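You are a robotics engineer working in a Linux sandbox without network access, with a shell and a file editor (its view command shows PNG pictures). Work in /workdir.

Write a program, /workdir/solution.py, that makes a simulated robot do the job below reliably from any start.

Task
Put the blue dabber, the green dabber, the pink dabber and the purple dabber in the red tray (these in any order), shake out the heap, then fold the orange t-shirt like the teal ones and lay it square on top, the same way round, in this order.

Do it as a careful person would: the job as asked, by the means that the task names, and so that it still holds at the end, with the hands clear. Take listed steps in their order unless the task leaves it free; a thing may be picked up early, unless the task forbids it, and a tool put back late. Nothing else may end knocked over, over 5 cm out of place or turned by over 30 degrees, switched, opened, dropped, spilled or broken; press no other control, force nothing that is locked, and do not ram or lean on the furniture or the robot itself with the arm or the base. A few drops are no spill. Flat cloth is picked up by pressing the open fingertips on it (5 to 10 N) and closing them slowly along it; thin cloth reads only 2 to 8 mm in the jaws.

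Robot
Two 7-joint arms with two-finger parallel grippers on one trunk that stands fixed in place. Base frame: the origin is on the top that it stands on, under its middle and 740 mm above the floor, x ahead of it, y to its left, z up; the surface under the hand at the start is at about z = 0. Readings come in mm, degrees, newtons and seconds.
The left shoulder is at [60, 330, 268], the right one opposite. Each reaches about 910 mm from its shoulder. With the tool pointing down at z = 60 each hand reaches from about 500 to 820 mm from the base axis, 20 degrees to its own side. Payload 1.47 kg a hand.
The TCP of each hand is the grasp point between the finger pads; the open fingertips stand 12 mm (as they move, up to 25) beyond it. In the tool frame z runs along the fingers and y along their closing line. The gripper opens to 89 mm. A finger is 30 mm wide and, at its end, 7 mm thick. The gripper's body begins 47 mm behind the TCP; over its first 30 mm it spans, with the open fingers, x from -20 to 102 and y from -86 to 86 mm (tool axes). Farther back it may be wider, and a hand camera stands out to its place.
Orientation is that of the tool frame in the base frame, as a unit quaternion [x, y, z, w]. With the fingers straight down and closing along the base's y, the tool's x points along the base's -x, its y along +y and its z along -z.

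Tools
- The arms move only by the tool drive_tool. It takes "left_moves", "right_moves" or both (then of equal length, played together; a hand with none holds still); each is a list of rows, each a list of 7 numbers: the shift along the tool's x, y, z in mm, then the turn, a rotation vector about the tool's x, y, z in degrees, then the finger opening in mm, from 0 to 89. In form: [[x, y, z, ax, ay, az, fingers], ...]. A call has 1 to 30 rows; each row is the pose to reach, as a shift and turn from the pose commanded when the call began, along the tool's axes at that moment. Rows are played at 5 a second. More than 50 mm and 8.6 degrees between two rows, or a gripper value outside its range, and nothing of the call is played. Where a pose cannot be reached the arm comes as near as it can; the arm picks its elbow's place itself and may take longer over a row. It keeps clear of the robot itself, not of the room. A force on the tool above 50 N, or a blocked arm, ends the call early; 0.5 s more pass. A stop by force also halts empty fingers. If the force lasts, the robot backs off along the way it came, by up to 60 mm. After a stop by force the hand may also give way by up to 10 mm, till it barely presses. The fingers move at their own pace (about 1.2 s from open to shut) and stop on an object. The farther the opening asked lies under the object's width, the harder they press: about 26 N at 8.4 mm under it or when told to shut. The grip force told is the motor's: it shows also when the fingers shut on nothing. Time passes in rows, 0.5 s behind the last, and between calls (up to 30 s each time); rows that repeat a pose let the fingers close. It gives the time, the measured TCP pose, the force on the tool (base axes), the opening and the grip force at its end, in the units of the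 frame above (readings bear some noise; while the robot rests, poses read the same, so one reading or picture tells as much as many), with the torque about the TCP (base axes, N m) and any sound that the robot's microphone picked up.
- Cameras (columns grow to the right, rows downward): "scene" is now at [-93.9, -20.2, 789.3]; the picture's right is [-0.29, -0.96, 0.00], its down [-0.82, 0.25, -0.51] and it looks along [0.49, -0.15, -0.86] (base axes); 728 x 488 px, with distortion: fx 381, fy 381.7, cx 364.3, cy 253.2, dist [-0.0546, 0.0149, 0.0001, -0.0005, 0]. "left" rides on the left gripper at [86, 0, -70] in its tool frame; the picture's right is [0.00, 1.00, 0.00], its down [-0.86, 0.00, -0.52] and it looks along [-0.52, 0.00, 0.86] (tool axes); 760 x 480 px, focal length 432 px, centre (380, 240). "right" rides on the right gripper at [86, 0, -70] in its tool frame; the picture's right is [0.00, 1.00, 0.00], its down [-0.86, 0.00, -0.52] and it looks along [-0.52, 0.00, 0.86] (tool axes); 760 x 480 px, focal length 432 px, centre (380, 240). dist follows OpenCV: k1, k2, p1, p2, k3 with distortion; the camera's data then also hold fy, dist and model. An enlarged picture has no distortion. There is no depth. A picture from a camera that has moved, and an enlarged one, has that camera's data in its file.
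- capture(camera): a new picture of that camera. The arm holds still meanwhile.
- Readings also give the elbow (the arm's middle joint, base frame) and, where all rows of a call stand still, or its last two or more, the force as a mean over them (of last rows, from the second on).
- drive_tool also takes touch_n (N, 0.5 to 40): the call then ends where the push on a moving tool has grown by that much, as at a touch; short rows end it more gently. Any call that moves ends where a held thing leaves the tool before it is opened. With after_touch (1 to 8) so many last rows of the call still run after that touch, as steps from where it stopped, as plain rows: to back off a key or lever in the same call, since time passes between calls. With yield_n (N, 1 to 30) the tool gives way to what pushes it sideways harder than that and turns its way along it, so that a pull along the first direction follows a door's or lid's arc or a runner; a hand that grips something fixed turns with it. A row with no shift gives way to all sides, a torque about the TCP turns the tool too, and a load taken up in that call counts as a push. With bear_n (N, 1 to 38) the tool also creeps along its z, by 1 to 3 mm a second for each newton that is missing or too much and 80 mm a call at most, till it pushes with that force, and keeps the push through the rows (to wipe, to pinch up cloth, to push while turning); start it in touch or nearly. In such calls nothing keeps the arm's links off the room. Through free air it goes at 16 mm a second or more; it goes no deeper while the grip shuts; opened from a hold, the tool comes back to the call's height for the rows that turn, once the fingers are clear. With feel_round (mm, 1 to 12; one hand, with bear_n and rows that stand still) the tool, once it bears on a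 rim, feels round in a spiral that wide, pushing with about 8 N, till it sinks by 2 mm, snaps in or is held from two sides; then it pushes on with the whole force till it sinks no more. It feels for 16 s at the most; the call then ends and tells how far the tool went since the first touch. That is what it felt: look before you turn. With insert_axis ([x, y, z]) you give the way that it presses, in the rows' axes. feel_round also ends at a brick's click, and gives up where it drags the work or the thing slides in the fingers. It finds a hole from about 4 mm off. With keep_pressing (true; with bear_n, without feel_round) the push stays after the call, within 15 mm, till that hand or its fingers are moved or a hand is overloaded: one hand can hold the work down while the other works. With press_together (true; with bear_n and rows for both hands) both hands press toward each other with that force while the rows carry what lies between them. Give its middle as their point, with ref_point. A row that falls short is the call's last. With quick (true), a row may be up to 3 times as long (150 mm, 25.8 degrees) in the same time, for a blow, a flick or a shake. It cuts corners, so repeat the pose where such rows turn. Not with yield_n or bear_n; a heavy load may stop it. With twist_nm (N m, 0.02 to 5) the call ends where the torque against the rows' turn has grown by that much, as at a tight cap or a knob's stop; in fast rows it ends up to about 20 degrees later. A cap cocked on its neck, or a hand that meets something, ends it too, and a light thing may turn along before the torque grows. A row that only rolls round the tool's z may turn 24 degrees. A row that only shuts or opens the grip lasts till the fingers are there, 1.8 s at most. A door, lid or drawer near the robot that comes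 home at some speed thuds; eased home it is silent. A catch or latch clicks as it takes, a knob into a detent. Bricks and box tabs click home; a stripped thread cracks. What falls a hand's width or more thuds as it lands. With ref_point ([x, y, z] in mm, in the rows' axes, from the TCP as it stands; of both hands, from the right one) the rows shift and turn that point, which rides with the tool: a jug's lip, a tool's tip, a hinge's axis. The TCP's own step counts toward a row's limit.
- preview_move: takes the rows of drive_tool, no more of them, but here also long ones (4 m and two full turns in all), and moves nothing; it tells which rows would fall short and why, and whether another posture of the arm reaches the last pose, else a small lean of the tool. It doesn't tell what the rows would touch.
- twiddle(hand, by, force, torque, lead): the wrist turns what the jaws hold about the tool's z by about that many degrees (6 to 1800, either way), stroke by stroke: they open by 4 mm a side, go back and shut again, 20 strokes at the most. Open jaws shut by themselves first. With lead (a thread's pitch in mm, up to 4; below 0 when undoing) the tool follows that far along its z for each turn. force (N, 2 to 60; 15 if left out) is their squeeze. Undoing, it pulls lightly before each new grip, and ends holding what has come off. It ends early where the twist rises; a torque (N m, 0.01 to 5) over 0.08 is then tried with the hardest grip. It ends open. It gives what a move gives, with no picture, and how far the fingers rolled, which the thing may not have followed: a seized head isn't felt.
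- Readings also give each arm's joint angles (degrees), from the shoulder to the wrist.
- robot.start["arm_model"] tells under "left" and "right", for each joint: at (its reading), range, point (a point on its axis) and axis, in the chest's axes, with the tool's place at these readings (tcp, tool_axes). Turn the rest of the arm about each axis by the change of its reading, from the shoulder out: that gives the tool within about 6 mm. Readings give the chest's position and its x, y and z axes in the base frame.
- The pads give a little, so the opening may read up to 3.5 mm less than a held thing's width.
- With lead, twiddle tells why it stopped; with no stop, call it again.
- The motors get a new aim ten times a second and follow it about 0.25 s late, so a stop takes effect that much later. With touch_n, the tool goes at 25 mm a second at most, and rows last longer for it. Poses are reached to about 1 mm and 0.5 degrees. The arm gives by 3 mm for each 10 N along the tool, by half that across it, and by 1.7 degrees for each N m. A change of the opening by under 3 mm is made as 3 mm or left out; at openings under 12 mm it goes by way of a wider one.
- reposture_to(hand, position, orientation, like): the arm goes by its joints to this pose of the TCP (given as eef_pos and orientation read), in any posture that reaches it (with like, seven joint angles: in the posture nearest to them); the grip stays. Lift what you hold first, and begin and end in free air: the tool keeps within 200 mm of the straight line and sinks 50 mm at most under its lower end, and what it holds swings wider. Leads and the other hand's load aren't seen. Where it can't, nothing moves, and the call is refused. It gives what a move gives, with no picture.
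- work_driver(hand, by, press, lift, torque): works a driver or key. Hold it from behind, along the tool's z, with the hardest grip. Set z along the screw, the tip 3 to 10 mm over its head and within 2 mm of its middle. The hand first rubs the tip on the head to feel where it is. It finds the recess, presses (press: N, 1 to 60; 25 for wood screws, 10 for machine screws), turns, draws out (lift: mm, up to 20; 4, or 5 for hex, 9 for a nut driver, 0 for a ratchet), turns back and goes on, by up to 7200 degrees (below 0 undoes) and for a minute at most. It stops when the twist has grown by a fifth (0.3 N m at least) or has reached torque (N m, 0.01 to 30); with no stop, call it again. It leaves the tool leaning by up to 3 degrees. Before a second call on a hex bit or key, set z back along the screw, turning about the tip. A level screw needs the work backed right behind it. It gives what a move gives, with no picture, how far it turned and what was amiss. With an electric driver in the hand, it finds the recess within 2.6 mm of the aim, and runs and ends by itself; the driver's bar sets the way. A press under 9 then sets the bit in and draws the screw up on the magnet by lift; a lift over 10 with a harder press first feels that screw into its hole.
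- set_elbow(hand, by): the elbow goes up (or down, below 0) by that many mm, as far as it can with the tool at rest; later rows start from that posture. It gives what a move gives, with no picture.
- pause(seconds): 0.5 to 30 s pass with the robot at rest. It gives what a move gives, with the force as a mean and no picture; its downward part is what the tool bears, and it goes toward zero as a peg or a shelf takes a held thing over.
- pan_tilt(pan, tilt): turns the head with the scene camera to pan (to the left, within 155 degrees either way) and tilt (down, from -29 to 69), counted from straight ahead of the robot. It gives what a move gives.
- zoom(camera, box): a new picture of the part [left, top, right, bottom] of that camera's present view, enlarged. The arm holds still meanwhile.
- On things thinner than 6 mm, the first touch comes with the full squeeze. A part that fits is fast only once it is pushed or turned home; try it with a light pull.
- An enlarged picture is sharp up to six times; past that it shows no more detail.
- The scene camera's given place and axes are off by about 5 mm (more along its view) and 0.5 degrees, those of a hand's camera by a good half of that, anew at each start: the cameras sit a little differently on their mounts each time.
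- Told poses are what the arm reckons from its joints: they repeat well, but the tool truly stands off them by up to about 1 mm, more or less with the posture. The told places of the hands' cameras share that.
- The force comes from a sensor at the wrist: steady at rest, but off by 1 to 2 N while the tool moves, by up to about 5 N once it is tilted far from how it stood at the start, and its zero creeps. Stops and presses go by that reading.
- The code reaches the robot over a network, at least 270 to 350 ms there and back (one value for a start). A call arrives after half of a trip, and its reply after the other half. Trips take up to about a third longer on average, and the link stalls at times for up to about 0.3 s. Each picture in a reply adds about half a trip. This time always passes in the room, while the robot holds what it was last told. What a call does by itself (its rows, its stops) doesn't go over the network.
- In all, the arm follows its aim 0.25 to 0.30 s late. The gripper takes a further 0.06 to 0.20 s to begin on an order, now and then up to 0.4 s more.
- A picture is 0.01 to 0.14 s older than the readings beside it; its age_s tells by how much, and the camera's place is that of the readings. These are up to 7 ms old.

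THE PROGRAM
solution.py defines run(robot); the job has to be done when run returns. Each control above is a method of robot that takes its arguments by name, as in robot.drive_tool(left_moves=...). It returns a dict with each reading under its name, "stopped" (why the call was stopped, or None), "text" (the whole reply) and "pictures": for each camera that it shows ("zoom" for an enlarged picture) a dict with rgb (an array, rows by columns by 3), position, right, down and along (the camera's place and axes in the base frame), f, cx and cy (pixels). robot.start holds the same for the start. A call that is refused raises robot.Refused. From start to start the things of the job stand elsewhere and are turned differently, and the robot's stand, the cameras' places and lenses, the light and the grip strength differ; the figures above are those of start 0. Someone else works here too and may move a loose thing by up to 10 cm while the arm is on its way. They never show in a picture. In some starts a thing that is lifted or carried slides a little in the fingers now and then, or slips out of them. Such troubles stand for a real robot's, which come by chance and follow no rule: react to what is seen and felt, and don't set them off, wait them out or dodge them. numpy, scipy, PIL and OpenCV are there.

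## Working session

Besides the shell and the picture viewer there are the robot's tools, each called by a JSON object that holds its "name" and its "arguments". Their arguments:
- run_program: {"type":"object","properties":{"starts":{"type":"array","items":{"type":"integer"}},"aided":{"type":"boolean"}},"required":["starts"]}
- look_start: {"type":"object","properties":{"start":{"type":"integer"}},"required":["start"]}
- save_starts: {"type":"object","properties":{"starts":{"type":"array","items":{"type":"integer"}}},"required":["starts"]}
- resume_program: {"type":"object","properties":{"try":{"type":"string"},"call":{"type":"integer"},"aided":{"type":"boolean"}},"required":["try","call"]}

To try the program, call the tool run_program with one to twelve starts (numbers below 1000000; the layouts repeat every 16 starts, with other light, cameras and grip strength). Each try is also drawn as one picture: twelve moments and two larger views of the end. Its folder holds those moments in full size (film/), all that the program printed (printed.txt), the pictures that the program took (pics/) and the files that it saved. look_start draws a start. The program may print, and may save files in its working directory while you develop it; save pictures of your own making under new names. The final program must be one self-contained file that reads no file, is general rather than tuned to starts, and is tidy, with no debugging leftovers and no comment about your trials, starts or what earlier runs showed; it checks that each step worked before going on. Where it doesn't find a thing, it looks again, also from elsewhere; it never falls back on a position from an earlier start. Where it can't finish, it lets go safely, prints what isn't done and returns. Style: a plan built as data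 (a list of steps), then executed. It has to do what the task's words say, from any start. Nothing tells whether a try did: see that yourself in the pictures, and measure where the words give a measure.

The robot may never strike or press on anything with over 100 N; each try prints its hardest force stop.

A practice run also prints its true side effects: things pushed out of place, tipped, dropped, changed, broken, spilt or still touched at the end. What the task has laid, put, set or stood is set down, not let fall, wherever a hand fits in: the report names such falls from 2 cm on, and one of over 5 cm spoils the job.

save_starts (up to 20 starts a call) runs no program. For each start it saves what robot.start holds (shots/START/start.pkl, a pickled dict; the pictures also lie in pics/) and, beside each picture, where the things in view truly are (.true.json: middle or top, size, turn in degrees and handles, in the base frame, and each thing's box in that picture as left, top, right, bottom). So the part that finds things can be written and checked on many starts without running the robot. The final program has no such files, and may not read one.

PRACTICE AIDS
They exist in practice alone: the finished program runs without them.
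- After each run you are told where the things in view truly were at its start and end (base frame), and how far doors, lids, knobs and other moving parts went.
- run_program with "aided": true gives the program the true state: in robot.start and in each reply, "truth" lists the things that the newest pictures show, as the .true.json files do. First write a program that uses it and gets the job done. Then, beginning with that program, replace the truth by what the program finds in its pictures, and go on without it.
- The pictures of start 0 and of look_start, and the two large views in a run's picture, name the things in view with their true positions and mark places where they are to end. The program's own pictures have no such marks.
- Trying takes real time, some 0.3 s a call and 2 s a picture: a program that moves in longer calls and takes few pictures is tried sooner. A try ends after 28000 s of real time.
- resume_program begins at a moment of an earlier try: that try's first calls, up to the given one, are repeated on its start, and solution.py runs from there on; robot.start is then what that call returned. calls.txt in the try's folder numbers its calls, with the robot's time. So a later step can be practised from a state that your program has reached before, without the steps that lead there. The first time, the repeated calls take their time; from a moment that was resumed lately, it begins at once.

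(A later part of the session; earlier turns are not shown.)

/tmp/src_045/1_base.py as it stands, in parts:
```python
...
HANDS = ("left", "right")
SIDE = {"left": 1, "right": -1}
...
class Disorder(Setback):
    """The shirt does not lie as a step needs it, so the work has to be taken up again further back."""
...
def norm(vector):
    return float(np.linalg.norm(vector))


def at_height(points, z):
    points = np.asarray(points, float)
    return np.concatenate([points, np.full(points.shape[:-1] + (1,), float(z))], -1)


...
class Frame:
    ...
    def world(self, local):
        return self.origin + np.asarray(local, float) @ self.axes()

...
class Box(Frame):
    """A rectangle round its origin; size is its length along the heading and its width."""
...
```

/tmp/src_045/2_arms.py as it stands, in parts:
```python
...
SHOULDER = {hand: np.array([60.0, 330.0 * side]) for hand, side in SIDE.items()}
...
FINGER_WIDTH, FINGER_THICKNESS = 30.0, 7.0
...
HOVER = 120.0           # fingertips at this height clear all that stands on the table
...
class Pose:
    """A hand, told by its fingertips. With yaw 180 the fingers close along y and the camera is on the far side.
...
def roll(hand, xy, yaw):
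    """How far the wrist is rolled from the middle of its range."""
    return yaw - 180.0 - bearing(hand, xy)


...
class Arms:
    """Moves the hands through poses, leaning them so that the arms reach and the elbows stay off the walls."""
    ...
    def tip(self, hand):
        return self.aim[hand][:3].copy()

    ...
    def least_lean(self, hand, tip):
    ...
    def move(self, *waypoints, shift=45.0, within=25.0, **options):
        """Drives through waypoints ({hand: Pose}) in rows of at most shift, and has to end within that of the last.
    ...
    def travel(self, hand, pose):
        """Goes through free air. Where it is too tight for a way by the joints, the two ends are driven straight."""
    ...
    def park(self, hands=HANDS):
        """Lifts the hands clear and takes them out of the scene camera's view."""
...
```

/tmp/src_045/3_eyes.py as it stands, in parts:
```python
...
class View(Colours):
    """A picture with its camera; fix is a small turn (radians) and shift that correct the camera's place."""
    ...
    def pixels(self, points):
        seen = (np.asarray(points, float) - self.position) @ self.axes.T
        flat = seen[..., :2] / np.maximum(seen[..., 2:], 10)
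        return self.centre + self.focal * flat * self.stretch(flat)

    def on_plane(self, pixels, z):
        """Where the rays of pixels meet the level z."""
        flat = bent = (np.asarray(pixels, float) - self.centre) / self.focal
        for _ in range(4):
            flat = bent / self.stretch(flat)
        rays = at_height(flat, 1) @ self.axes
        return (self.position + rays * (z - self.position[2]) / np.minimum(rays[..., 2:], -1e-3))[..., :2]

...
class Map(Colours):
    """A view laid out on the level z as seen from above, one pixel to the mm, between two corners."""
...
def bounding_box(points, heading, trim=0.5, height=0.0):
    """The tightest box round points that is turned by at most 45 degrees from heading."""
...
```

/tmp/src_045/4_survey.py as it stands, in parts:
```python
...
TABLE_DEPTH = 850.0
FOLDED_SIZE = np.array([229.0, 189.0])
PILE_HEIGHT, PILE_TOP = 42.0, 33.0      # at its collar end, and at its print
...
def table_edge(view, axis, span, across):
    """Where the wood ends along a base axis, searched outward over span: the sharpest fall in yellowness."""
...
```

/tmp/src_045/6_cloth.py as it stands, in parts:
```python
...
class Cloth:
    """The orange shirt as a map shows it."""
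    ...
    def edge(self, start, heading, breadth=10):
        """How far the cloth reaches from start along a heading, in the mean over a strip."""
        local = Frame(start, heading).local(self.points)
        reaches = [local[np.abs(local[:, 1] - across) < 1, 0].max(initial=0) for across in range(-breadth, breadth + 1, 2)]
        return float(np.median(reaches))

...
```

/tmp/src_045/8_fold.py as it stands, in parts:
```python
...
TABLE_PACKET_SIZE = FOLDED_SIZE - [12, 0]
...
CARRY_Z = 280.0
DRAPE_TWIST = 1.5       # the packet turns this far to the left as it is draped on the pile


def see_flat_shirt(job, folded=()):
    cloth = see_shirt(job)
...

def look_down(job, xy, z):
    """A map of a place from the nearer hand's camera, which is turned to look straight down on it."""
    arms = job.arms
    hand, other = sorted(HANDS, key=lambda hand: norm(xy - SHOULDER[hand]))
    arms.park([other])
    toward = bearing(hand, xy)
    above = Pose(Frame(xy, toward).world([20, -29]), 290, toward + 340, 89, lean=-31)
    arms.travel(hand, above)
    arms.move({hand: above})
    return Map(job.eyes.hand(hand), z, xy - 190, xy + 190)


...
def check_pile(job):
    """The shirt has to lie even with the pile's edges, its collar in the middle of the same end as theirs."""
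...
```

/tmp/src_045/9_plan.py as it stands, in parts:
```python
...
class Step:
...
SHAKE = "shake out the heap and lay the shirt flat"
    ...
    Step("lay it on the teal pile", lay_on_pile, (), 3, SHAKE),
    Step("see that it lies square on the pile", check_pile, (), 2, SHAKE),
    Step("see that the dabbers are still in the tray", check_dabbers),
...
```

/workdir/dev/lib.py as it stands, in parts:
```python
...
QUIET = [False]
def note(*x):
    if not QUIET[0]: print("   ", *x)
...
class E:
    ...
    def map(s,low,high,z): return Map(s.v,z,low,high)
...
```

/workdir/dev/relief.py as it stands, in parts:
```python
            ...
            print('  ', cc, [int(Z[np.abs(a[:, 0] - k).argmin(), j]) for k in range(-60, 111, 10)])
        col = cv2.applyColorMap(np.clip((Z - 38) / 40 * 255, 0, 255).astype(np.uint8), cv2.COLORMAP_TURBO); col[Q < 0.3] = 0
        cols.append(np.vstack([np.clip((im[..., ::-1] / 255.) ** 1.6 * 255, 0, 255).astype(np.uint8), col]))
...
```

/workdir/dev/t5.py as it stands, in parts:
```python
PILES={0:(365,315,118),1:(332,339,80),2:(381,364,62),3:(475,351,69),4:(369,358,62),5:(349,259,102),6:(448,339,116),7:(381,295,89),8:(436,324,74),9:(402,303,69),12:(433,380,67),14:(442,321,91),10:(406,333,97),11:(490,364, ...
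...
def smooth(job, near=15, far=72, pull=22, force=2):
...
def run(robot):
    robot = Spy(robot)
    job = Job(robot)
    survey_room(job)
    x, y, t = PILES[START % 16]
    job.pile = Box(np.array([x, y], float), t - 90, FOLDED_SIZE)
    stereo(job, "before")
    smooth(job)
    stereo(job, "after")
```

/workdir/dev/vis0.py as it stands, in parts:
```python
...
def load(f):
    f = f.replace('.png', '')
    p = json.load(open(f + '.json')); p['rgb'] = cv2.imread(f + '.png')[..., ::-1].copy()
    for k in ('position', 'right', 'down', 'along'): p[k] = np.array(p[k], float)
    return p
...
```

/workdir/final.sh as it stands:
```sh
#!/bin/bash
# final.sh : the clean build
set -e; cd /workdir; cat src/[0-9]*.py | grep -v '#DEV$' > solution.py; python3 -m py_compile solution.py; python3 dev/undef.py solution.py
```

View /workdir/pics/c.png

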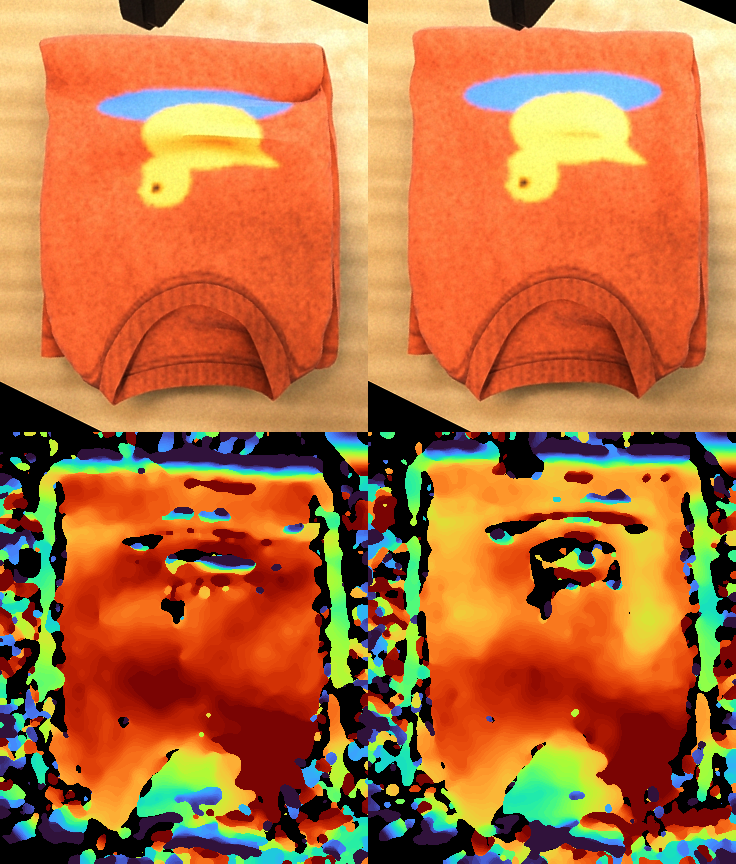

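```bash
cd /workdir && python3 - <<'E'
p='src/8_fold.py'; s=open(p).read()
s=s.replace('''def look_down(job, xy, z):
    """A map of a place from the nearer hand's camera, which is turned to look straight down on it."""
    arms = job.arms
    hand, other = sorted(HANDS, key=lambda hand: norm(xy - SHOULDER[hand]))
    arms.park([other])
''','''def nearer_hand(arms, xy):
    """The hand to work at a place alone; the other one is taken out of its way."""
    hand, other = sorted(HANDS, key=lambda hand: norm(xy - SHOULDER[hand]))
    arms.park([other])
    return hand


def smooth_on_pile(job):
    """Presses the shirt flat from its collar to its fold: one finger holds it while the other strokes away."""
    arms, pile = job.arms, job.pile
    hand = nearer_hand(arms, pile.origin)
    clear, low = PILE_HEIGHT + 55, PILE_HEIGHT + 14

    def pose(across, hold, stroke, z):
        return Pose(pile.world([(hold + stroke) / 2, across]), z, pile.heading + 180 + 90 * SIDE[hand],
                    stroke - hold - FINGER_THICKNESS)

    for (hold, first, last), across in product(STROKES, (58, -58, 0)):
        arms.move(*[{hand: pose(across, hold, first, z)} for z in (clear, clear, low + 22)], shift=30)
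        arms.move({hand: pose(across, hold, first, low)}, touch_n=STROKE_FORCE)
        level = arms.tip(hand)[2]
        arms.move(*[{hand: pose(across, hold, first + share * (last - first), level)}
                    for share in (0, 0, 0, 0.25, 0.5, 0.75, 1, 1)], bear_n=STROKE_FORCE)
        note("stroke", hold, across, round(level), arms.tip(hand)[2].round(), arms.aim[hand][4:6])  #DEV
        if not PILE_TOP < arms.tip(hand)[2] < PILE_HEIGHT + 35:
            raise Disorder("the shirt does not lie flat on the pile")
        arms.move({hand: arms.pose(hand, z=clear)}, shift=20)


def look_down(job, xy, z):
    """A map of a place from the nearer hand's camera, which is turned to look straight down on it."""
    arms = job.arms
    hand = nearer_hand(arms, xy)
''')
s=s.replace('''as it is draped on the pile
''','''as it is draped on the pile
STROKES = ((-62, -18, -8), (15, 72, 94))    # along the pile: where one finger holds, and the other begins and ends
STROKE_FORCE = 3.0
''')
open(p,'w').write(s)
p='src/9_plan.py'; s=open(p).read()
s=s.replace('''    Step("see that it lies square''','''    Step("smooth it down", smooth_on_pile, (), 2, SHAKE),
    Step("see that it lies square''')
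open(p,'w').write(s)
p='dev/t5.py'; s=open(p).read()
s=s.replace('''    smooth(job)
''','''    job.arms.travel("left", Pose(job.pile.world([140, 60]), HOVER, job.pile.heading + 270, 52))
    smooth_on_pile(job)
    try: check_pile(job)
    except Setback as e: print("CHECK", e)
''')
s+="FORCED = 0\n"
open(p,'w').write(s)
E
cat > /tmp/q.py <<'E'
exec(open('/workdir/dev/lib.py').read())
for l in open('/workdir/dev/piles.txt'):
    k, *v = map(int, l.split()); PILES[k] = v
for d in sorted(glob.glob('/workdir/runs/04[45]_*')):
    n=int(d.split('start')[-1]); x,y,t=PILES[n%16]
    f=sorted(glob.glob(d+'/pics/*_scene.png'))
    f=[g for g in f if not os.path.basename(g).startswith('000')][0]
    v=View(load(f)); fe=table_edge(v,0,(400,850),(-400,400))
    a=Arms.__new__(Arms); a.back_wall=fe-TABLE_DEPTH; a.side_wall=table_edge(v,1,(560,950),(fe-300,fe-20))
    pile=Box(np.array([x,y],float),t-90,FOLDED_SIZE)
    print(n%16, round(a.back_wall), round(a.side_wall), [(round(a.least_lean('left',at_height(pile.world([al,ac]),z))), round(roll('left',pile.world([al,ac]),t+180))) for al,z in ((-40,55),(-40,97),(45,55)) for ac in (58,-58)])
E
python3 /tmp/q.py | sort -n -u; grep -n "def holding" -A4 src/*.py; ./build.sh dev/t5.py
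```

```text
0 -296 658 [(0, 114), (0, 134), (0, 114), (0, 134), (0, 108), (0, 125)]
1 -302 730 [(0, 63), (0, 90), (0, 63), (0, 90), (0, 70), (0, 90)]
2 -284 732 [(0, 44), (0, 62), (0, 44), (0, 62), (0, 53), (0, 69)]
3 -190 672 [(0, 56), (0, 72), (0, 56), (0, 72), (0, 62), (0, 75)]
4 -234 734 [(0, 44), (0, 63), (0, 44), (0, 63), (0, 53), (0, 70)]
5 -290 692 [(0, 107), (0, 129), (0, 107), (0, 129), (0, 103), (0, 121)]
6 -196 684 [(0, 108), (0, 125), (0, 108), (0, 125), (0, 105), (0, 119)]
7 -234 740 [(0, 84), (0, 107), (0, 84), (0, 107), (0, 86), (0, 103)]
8 -244 732 [(0, 64), (0, 83), (0, 64), (0, 83), (0, 69), (0, 84)]
9 -218 684 [(0, 62), (0, 82), (0, 62), (0, 82), (0, 67), (0, 84)]
10 -234 676 [(0, 86), (0, 108), (0, 86), (0, 108), (0, 87), (0, 104)]
11 -204 716 [(0, 70), (0, 87), (0, 70), (0, 87), (0, 74), (0, 87)]
12 -246 734 [(0, 49), (0, 65), (0, 49), (0, 65), (0, 56), (0, 70)]
13 -238 734 [(0, 85), (0, 103), (0, 85), (0, 103), (0, 86), (0, 100)]
14 -206 718 [(0, 83), (0, 102), (0, 83), (0, 102), (0, 84), (0, 100)]
15 -192 686 [(0, 76), (0, 95), (0, 76), (0, 95), (0, 79), (0, 94)]
src/5_dabbers.py:150:    def holding(xy, z, opening=grip.opening):
src/5_dabbers.py-151-        needed = arms.least_lean(hand, at_height(xy, z))
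src/5_dabbers.py-152-        lean = min(needed, grip.lean) if needed <= 0 else needed
src/5_dabbers.py-153-        return {hand: Pose(xy, z, rolled + 180 + bearing(hand, xy), opening, lean)}
src/5_dabbers.py-154-
--
src/6_cloth.py:95:def holding(arms):
src/6_cloth.py-96-    return [hand for hand in HANDS if arms.width(hand) > arms.aim[hand][6] + 1.2]
src/6_cloth.py-97-
src/6_cloth.py-98-
src/6_cloth.py-99-def check_hold(arms, hands=HANDS):
```

{"name": "resume_program", "arguments": {"try": "045_start410007", "call": 194, "aided": true}}

```text
start 410007: the program ran to its end; ended at 478 s after 51 calls; force stops 0; side effects: none; picture: runs/048_start410007/film.png
truly, at the start (base frame, mm): dabber middle [543.0, -319.0, 31.0], turned -74.0 degrees; red tray top [259.0, -260.0, 4.0], turned 62.0 degrees; dabber middle [521.0, -242.0, 31.0], turned -74.0 degrees; dabber middle [474.0, -339.0, 31.0], turned -74.0 degrees; dabber middle [452.0, -262.0, 31.0], turned -74.0 degrees; orange t-shirt middle [355.0, 13.0, 33.0], its own corners (two of the hem, then the upper outer ends) [[281.0, 15.0, 2.0], [345.0, 20.0, 2.0], [396.0, -84.0, 1.0], [298.0, 91.0, 1.0]], the middle of its top edge [444.0, -4.0, 2.0], 20% lying open; white palette middle [497.0, -290.0, 5.0], turned 106.0 degrees; red tray middle [259.0, -260.0, 15.0], turned 62.0 degrees; folded teal t-shirt middle [381.0, 295.0, 31.0], turned 89.0 degrees; grey shirt tray middle [127.0, -553.0, 43.0], turned 89.0 degrees; folded teal t-shirt middle [371.0, 294.0, 10.0], turned 86.0 degrees
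truly, at the end (base frame, mm): dabber middle [215.0, -281.0, 31.0], turned -57.0 degrees; red tray top [259.0, -260.0, 4.0], turned 62.0 degrees; dabber middle [265.0, -309.0, 31.0], turned -79.0 degrees; dabber middle [249.0, -216.0, 31.0], turned -41.0 degrees; dabber middle [302.0, -246.0, 31.0], turned -64.0 degrees; orange t-shirt middle [394.0, 291.0, 53.0], its own corners (two of the hem, then the upper outer ends) [[285.0, 245.0, 51.0], [293.0, 333.0, 49.0], [357.0, 346.0, 53.0], [337.0, 286.0, 47.0]], the middle of its top edge [278.0, 291.0, 48.0], 27% lying open; folded teal t-shirt middle [382.0, 295.0, 31.0], turned 89.0 degrees; folded teal t-shirt middle [371.0, 294.0, 10.0], turned 86.0 degrees; white palette middle [497.0, -290.0, 5.0], turned 106.0 degrees; red tray middle [259.0, -260.0, 15.0], turned 62.0 degrees; grey shirt tray middle [127.0, -553.0, 43.0], turned 89.0 degrees
T [[101.0, -86.0], [105.0, 85.0], [-89.0, 86.0], [-94.0, -94.0]] neck [-106.   -9.] 55.0 top 85.0
T [[111.0, 85.0], [-84.0, 90.0], [-92.0, -96.0], [110.0, -88.0]] neck [-103.   -6.] 48.0 top 81.0
T [[111.0, 85.0], [-84.0, 90.0], [-92.0, -96.0], [110.0, -88.0]] neck [-103.   -6.] 48.0 top 81.0
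```

```bash
cd /workdir && cp /tmp/solution_045.py solution.py; cut -c1-220 runs/048*/log.txt | grep -v "truth\|^#" | tail -22; sed -i 's/(Z - 38) \/ 40/(Z - 45) \/ 42/' dev/relief.py; python3 dev/relief.py '048*/k*'
```

```text
    stroke -62 58 56 53.0 [0. 0.2]
    stroke -62 -58 56 52.0 [-0. -0.2]
    stroke -62 0 56 52.0 [ 0.1 -0.1]
    stroke 15 58 56 49.0 [-0.2 0.3]
    stroke 15 -58 56 50.0 [-0.1 -0.1]
    stroke 15 0 56 49.0 [-0. -0.2]
    packet [387.2 291.2] -2.0 [223.7 186.6] out 3 filled 93
    collar [-108 4] 3.04
    final [[ 5.3 -6.8] [10.6 -2.9] [ 7.4 -0.5] [ 2. -4.4]] collar [279.4 299. ]
048_start410007/k01_before.pkl
   55 [73, 73, 73, 73, 75, 75, 74, 72, 74, 74, 74, 70, 68, 66, 68, 71, 73, 58]
   0 [67, 73, 74, 78, 77, 74, 72, 70, 67, 71, 72, 73, 46, 70, 67, 68, 68, 60]
   -55 [83, 81, 78, 75, 73, 71, 71, 71, 72, 75, 76, 33, 71, 68, 68, 71, 70, 48]
048_start410007/k04_after.pkl
   55 [70, 71, 70, 69, 71, 72, 71, 71, 69, 69, 68, 67, 66, 64, 65, 66, 68, 67]
   0 [58, 61, 69, 70, 71, 68, 66, 65, 64, 65, 65, 88, 64, 65, 61, 77, 45, 65]
   -55 [66, 69, 70, 68, 66, 66, 67, 66, 65, 65, 65, 66, 64, 64, 65, 65, 67, 66]
```

View /workdir/pics/c.png

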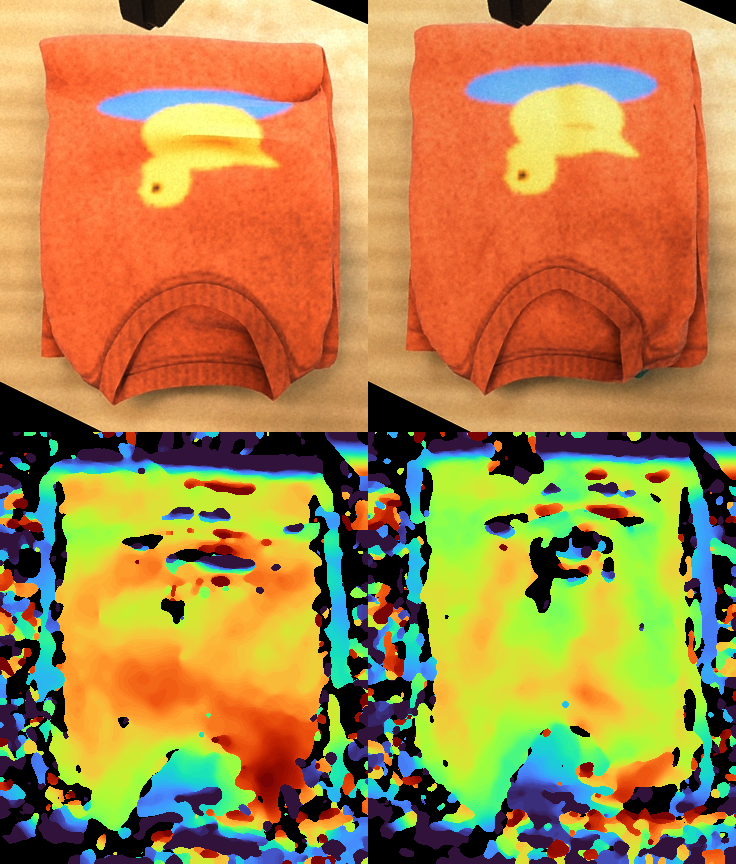

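```bash
cd /workdir && sed -i 's/STROKES = ((-62, -18, -8), (15, 72, 94))/STROKES = ((-76, -28, -22), (15, 72, 94))/; s/product(STROKES, (58, -58, 0))/product(STROKES, (52, -52))/' src/8_fold.py && sed -i 's/^    stereo(job, "before")$//' dev/t5.py && ./build.sh dev/t5.py; cat dev/strict2.py
```

```text
exec(open('/workdir/dev/lib.py').read())
QUIET[0] = True
for l in open('/workdir/dev/piles.txt'):
    k, *v = map(int, l.split()); PILES[k] = v
def fl(c, h, end):
    p = bounding_box(c.points, h, 0.1)
    sides = np.array([[c.edge(p.world([a * end, 0]), p.heading + turn, 2) for a in range(-100, 81, 10)] for turn in (90, -90)])
    return (sides.max(1) - np.median(sides[:, -4:], 1)).round().astype(int), (sides.max(1) - np.median(sides, 1)).round().astype(int), p.size.round().astype(int)
rows = []
num = lambda f: int(os.path.basename(f).split('_')[0])
for r in sys.argv[1:]:
  for d in sorted(glob.glob(f'/workdir/runs/{r}_*')):
    n = int(d.split('start')[-1]); x, y, t = PILES[n % 16]
    pile = Box(np.array([x, y], float), t - 90, FOLDED_SIZE)
    f = sorted(glob.glob(d + '/pics/*_left.png'), key=num)[-1]
    z = [g for g in sorted(glob.glob(d + '/pics/*_zoom.png'), key=num) if num(g) < num(f)][-3]
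    c = Cloth(Map(View(load(f)), PILE_HEIGHT + 12, pile.origin - 190, pile.origin + 190))
    ct = Cloth(Map(View(load(z)), 10, (30, -340), (680, 340)))
    rows.append((fl(c, pile.heading, 1), n, fl(ct, -5, -1)))
for a, n, b in sorted(rows, key=lambda r: -r[0][0].max()): print(n, 'pile', *a, 'table', *b)
```

{"name": "resume_program", "arguments": {"try": "045_start410007", "call": 194, "aided": true}}

```text
start 410007: the program ran to its end; ended at 447 s after 34 calls; force stops 0; side effects: none; picture: runs/049_start410007/film.png
truly, at the start (base frame, mm): dabber middle [543.0, -319.0, 31.0], turned -74.0 degrees; red tray top [259.0, -260.0, 4.0], turned 62.0 degrees; dabber middle [521.0, -242.0, 31.0], turned -74.0 degrees; dabber middle [474.0, -339.0, 31.0], turned -74.0 degrees; dabber middle [452.0, -262.0, 31.0], turned -74.0 degrees; orange t-shirt middle [355.0, 13.0, 33.0], its own corners (two of the hem, then the upper outer ends) [[281.0, 15.0, 2.0], [345.0, 20.0, 2.0], [396.0, -84.0, 1.0], [298.0, 91.0, 1.0]], the middle of its top edge [444.0, -4.0, 2.0], 20% lying open; white palette middle [497.0, -290.0, 5.0], turned 106.0 degrees; red tray middle [259.0, -260.0, 15.0], turned 62.0 degrees; folded teal t-shirt middle [381.0, 295.0, 31.0], turned 89.0 degrees; grey shirt tray middle [127.0, -553.0, 43.0], turned 89.0 degrees; folded teal t-shirt middle [371.0, 294.0, 10.0], turned 86.0 degrees
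truly, at the end (base frame, mm): dabber middle [215.0, -281.0, 31.0], turned -57.0 degrees; red tray top [259.0, -260.0, 4.0], turned 62.0 degrees; dabber middle [265.0, -309.0, 31.0], turned -79.0 degrees; dabber middle [249.0, -216.0, 31.0], turned -41.0 degrees; dabber middle [302.0, -246.0, 31.0], turned -64.0 degrees; orange t-shirt middle [393.0, 291.0, 54.0], its own corners (two of the hem, then the upper outer ends) [[285.0, 245.0, 52.0], [291.0, 332.0, 49.0], [357.0, 345.0, 53.0], [337.0, 286.0, 47.0]], the middle of its top edge [275.0, 289.0, 48.0], 27% lying open; folded teal t-shirt middle [382.0, 295.0, 31.0], turned 89.0 degrees; folded teal t-shirt middle [371.0, 294.0, 10.0], turned 86.0 degrees; white palette middle [497.0, -290.0, 5.0], turned 106.0 degrees; red tray middle [259.0, -260.0, 15.0], turned 62.0 degrees; grey shirt tray middle [127.0, -553.0, 43.0], turned 89.0 degrees
T [[110.0, -87.0], [110.0, 86.0], [-87.0, 88.0], [-92.0, -96.0]] neck [-106.   -8.] 48.0 top 75.0
T [[110.0, -87.0], [110.0, 86.0], [-87.0, 88.0], [-92.0, -96.0]] neck [-106.   -8.] 48.0 top 75.0
```

```bash
cd /workdir && cp /tmp/solution_045.py solution.py; cut -c1-220 runs/049*/log.txt | grep -v "truth\|^#" | tail -22; python3 dev/relief.py '047*/k*' '048*/k*after' '049*/k*' | tail -4
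```

```text
    stroke -76 52 56 52.0 [-0.2 0.2]
    stroke -76 -52 56 51.0 [0.2 0.1]
    stroke 15 52 56 49.0 [-0.3 -0.2]
    stroke 15 -52 56 50.0 [ 0.1 -0.1]
    packet [384.5 291.2] -1.2 [224.7 184.4] out 3 filled 94
    collar [-108 4] 3.15
    final [[ 1.8 -6.5] [ 6.1 -5.5] [ 5.3 -1. ] [ 1. -1.9]] collar [276.6 297.6]
049_start410007/k03_after.pkl
   55 [69, 68, 68, 68, 69, 69, 69, 68, 67, 66, 65, 64, 63, 63, 64, 65, 67, 67]
   0 [62, 68, 73, 75, 75, 73, 72, 70, 68, 67, 84, 63, 71, 54, 69, 67, 65, 63]
   -55 [68, 69, 68, 65, 65, 66, 65, 64, 62, 63, 63, 64, 63, 63, 61, 64, 65, 66]
```

View /workdir/pics/c.png

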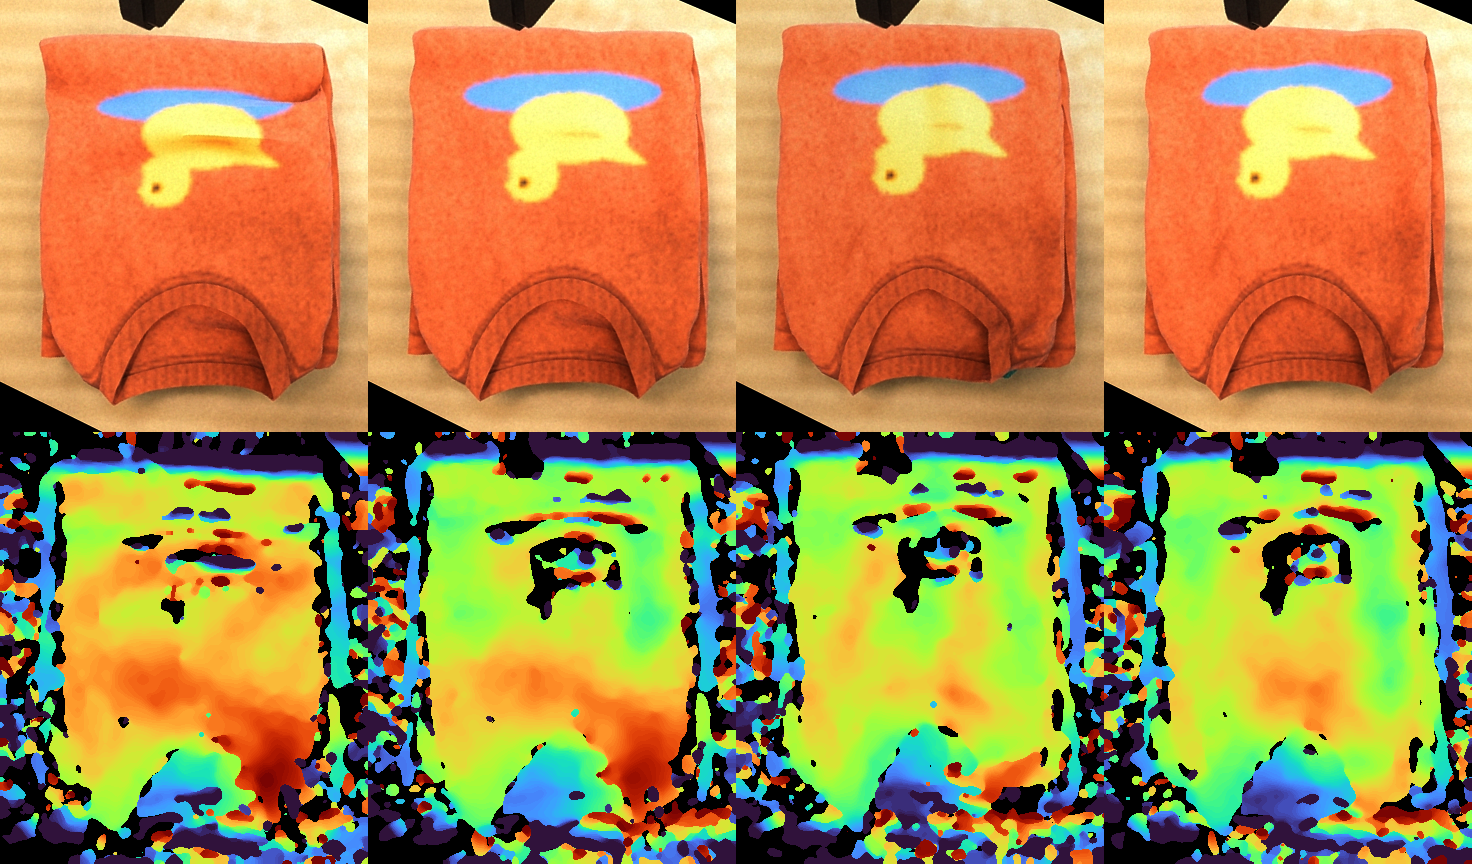

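```bash
cd /workdir && cat > dev/rejects.py <<'E'
exec(open('/workdir/dev/lib.py').read())
QUIET[0] = True
num = lambda f: int(os.path.basename(f).split('_')[0])
ims = []
for name in sys.argv[1:]:
    last = -99
    for f in sorted(glob.glob(f'/workdir/runs/{name}/pics/*_zoom.png'), key=num):
        v = View(load(f))
        c = v.on_plane(np.array(v.hue.shape[::-1]) / 2, 0); w = norm(v.on_plane([0, 244], 0) - v.on_plane([727, 244], 0))
        if abs(c[1]) > 30 or w < 650 or num(f) < last + 12: continue
        try: ct = Cloth(Map(v, 10, (30, -340), (680, 340)))
        except Setback: continue
        p = bounding_box(ct.points, -5, 0.1); filled = len(ct.points) / p.size.prod()
        if np.abs(p.size - TABLE_PACKET_SIZE).max() > 45 or filled < 0.78 or ct.shows_print: continue
        last = num(f)
        sides = np.array([[ct.edge(p.world([a, 0]), p.heading + turn, 2) for a in range(-100, 101, 10)] for turn in (90, -90)])
        txt = f"{name[9:]}/{last} {p.size.round().astype(int)} f{filled:.2f} o{(sides.max(1) - np.median(sides, 1)).round().astype(int)}"; print(txt)
        s = 1.4; a, cc = np.meshgrid(np.arange(140, -140, -1 / s), np.arange(125, -125, -1 / s), indexing='ij')
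        src = v.pixels(at_height(p.world(np.stack([a, cc], -1)), 10)).astype(np.float32)
        im = cv2.remap(v.rgb, src[..., 0], src[..., 1], cv2.INTER_CUBIC)
        cv2.putText(im, txt, (2, 12), 0, 0.45, (0, 0, 255), 1); ims.append(im)
ims += [ims[0] * 0] * (-len(ims) % 4)
cv2.imwrite('/workdir/pics/c.png', np.vstack([np.hstack(ims[i:i + 4]) for i in range(0, len(ims), 4)])[..., ::-1])
E
ls runs/045_start320001/pics | grep -c png; python3 dev/rejects.py 045_start320001 045_start350008 045_start340006
```

```text
400
320001/209 [214 192] f0.93 o[11  2]
320001/806 [217 188] f0.92 o[9 3]
320001/1019 [220 188] f0.92 o[12  1]
320001/1309 [230 184] f0.93 o[3 2]
350008/204 [209 188] f0.92 o[ 3 11]
350008/500 [220 181] f0.96 o[1 1]
340006/210 [219 186] f0.95 o[3 3]
340006/506 [224 187] f0.93 o[2 5]
```

View /workdir/pics/c.png

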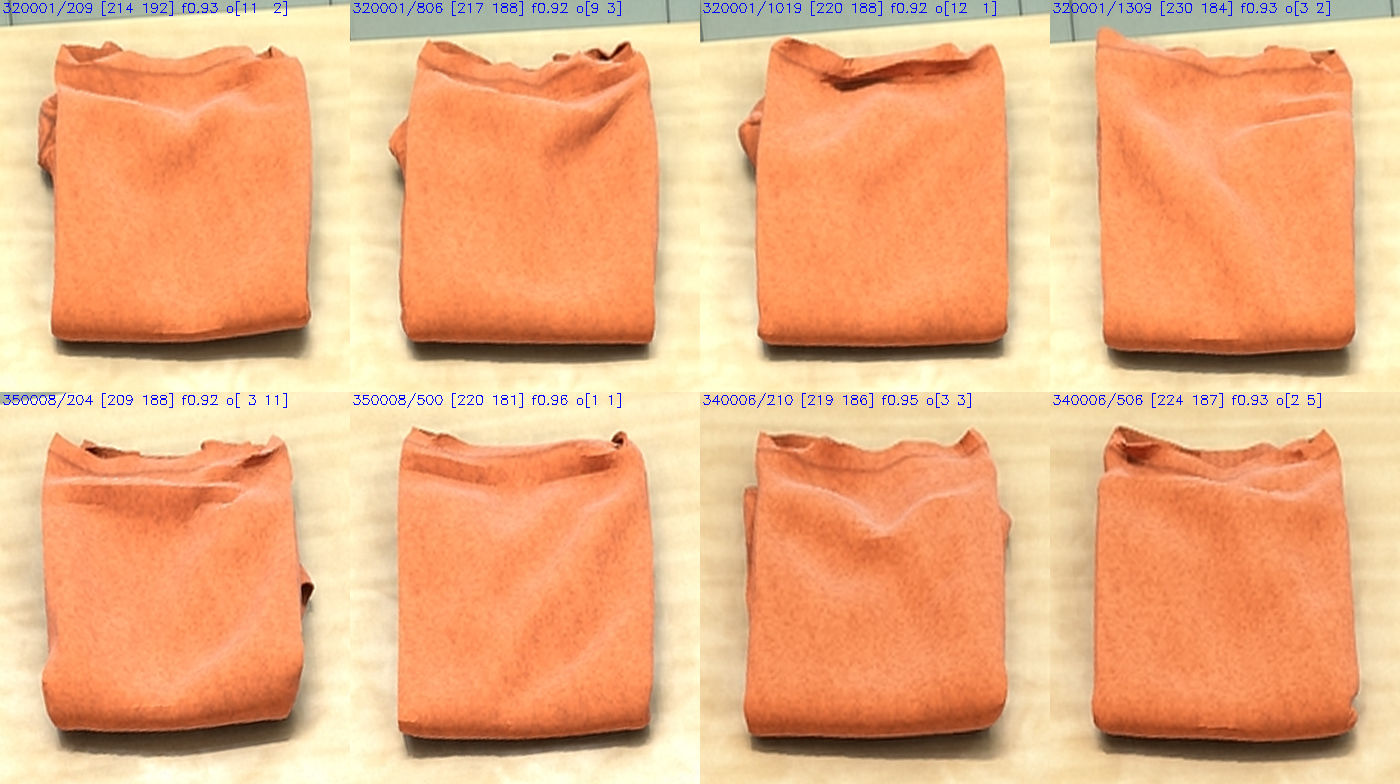

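```bash
cd /workdir && sed -i 's/clear, low = PILE_HEIGHT + 55, PILE_HEIGHT + 14/clear, low = PILE_HEIGHT + 60, PILE_HEIGHT + 14/' src/8_fold.py && ./final.sh && diff /tmp/solution_045.py solution.py; cp solution.py /tmp/solution_050.py; rm -rf /tmp/src_050; cp -r src /tmp/src_050; grep -n "note(\|draw(\|DEV\|truth\|open(" solution.py; for n in 450005 460010 470012 480014 490007 500009 510004 520001 530006 540000 550003 560013; do ls -d runs/*start$n 2>/dev/null; done
```

```text
undefined set()
unused {'_', 'run'}
twice []
1344a1345,1346
> STROKES = ((-76, -28, -22), (15, 72, 94))    # along the pile: where one finger holds, and the other begins and ends
> STROKE_FORCE = 3.0
1499a1502,1529
> def nearer_hand(arms, xy):
>     """The hand to work at a place alone; the other one is taken out of its way."""
>     hand, other = sorted(HANDS, key=lambda hand: norm(xy - SHOULDER[hand]))
>     arms.park([other])
>     return hand
> 
> 
> def smooth_on_pile(job):
>     """Presses the shirt flat from its collar to its fold: one finger holds it while the other strokes away."""
>     arms, pile = job.arms, job.pile
>     hand = nearer_hand(arms, pile.origin)
>     clear, low = PILE_HEIGHT + 60, PILE_HEIGHT + 14
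> 
>     def pose(across, hold, stroke, z):
>         return Pose(pile.world([(hold + stroke) / 2, across]), z, pile.heading + 180 + 90 * SIDE[hand],
>                     stroke - hold - FINGER_THICKNESS)
> 
>     for (hold, first, last), across in product(STROKES, (52, -52)):
>         arms.move(*[{hand: pose(across, hold, first, z)} for z in (clear, clear, low + 22)], shift=30)
>         arms.move({hand: pose(across, hold, first, low)}, touch_n=STROKE_FORCE)
>         level = arms.tip(hand)[2]
>         arms.move(*[{hand: pose(across, hold, first + share * (last - first), level)}
>                     for share in (0, 0, 0, 0.25, 0.5, 0.75, 1, 1)], bear_n=STROKE_FORCE)
>         if not PILE_TOP < arms.tip(hand)[2] < PILE_HEIGHT + 35:
>             raise Disorder("the shirt does not lie flat on the pile")
>         arms.move({hand: arms.pose(hand, z=clear)}, shift=20)
> 
> 
1503,1504c1533
<     hand, other = sorted(HANDS, key=lambda hand: norm(xy - SHOULDER[hand]))
<     arms.park([other])
---
>     hand = nearer_hand(arms, xy)
1561a1591
>     Step("smooth it down", smooth_on_pile, (), 2, SHAKE),
1305:def lies_open(cloth, heading):
1321:        if laid and lies_open(cloth, job.heading):
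```

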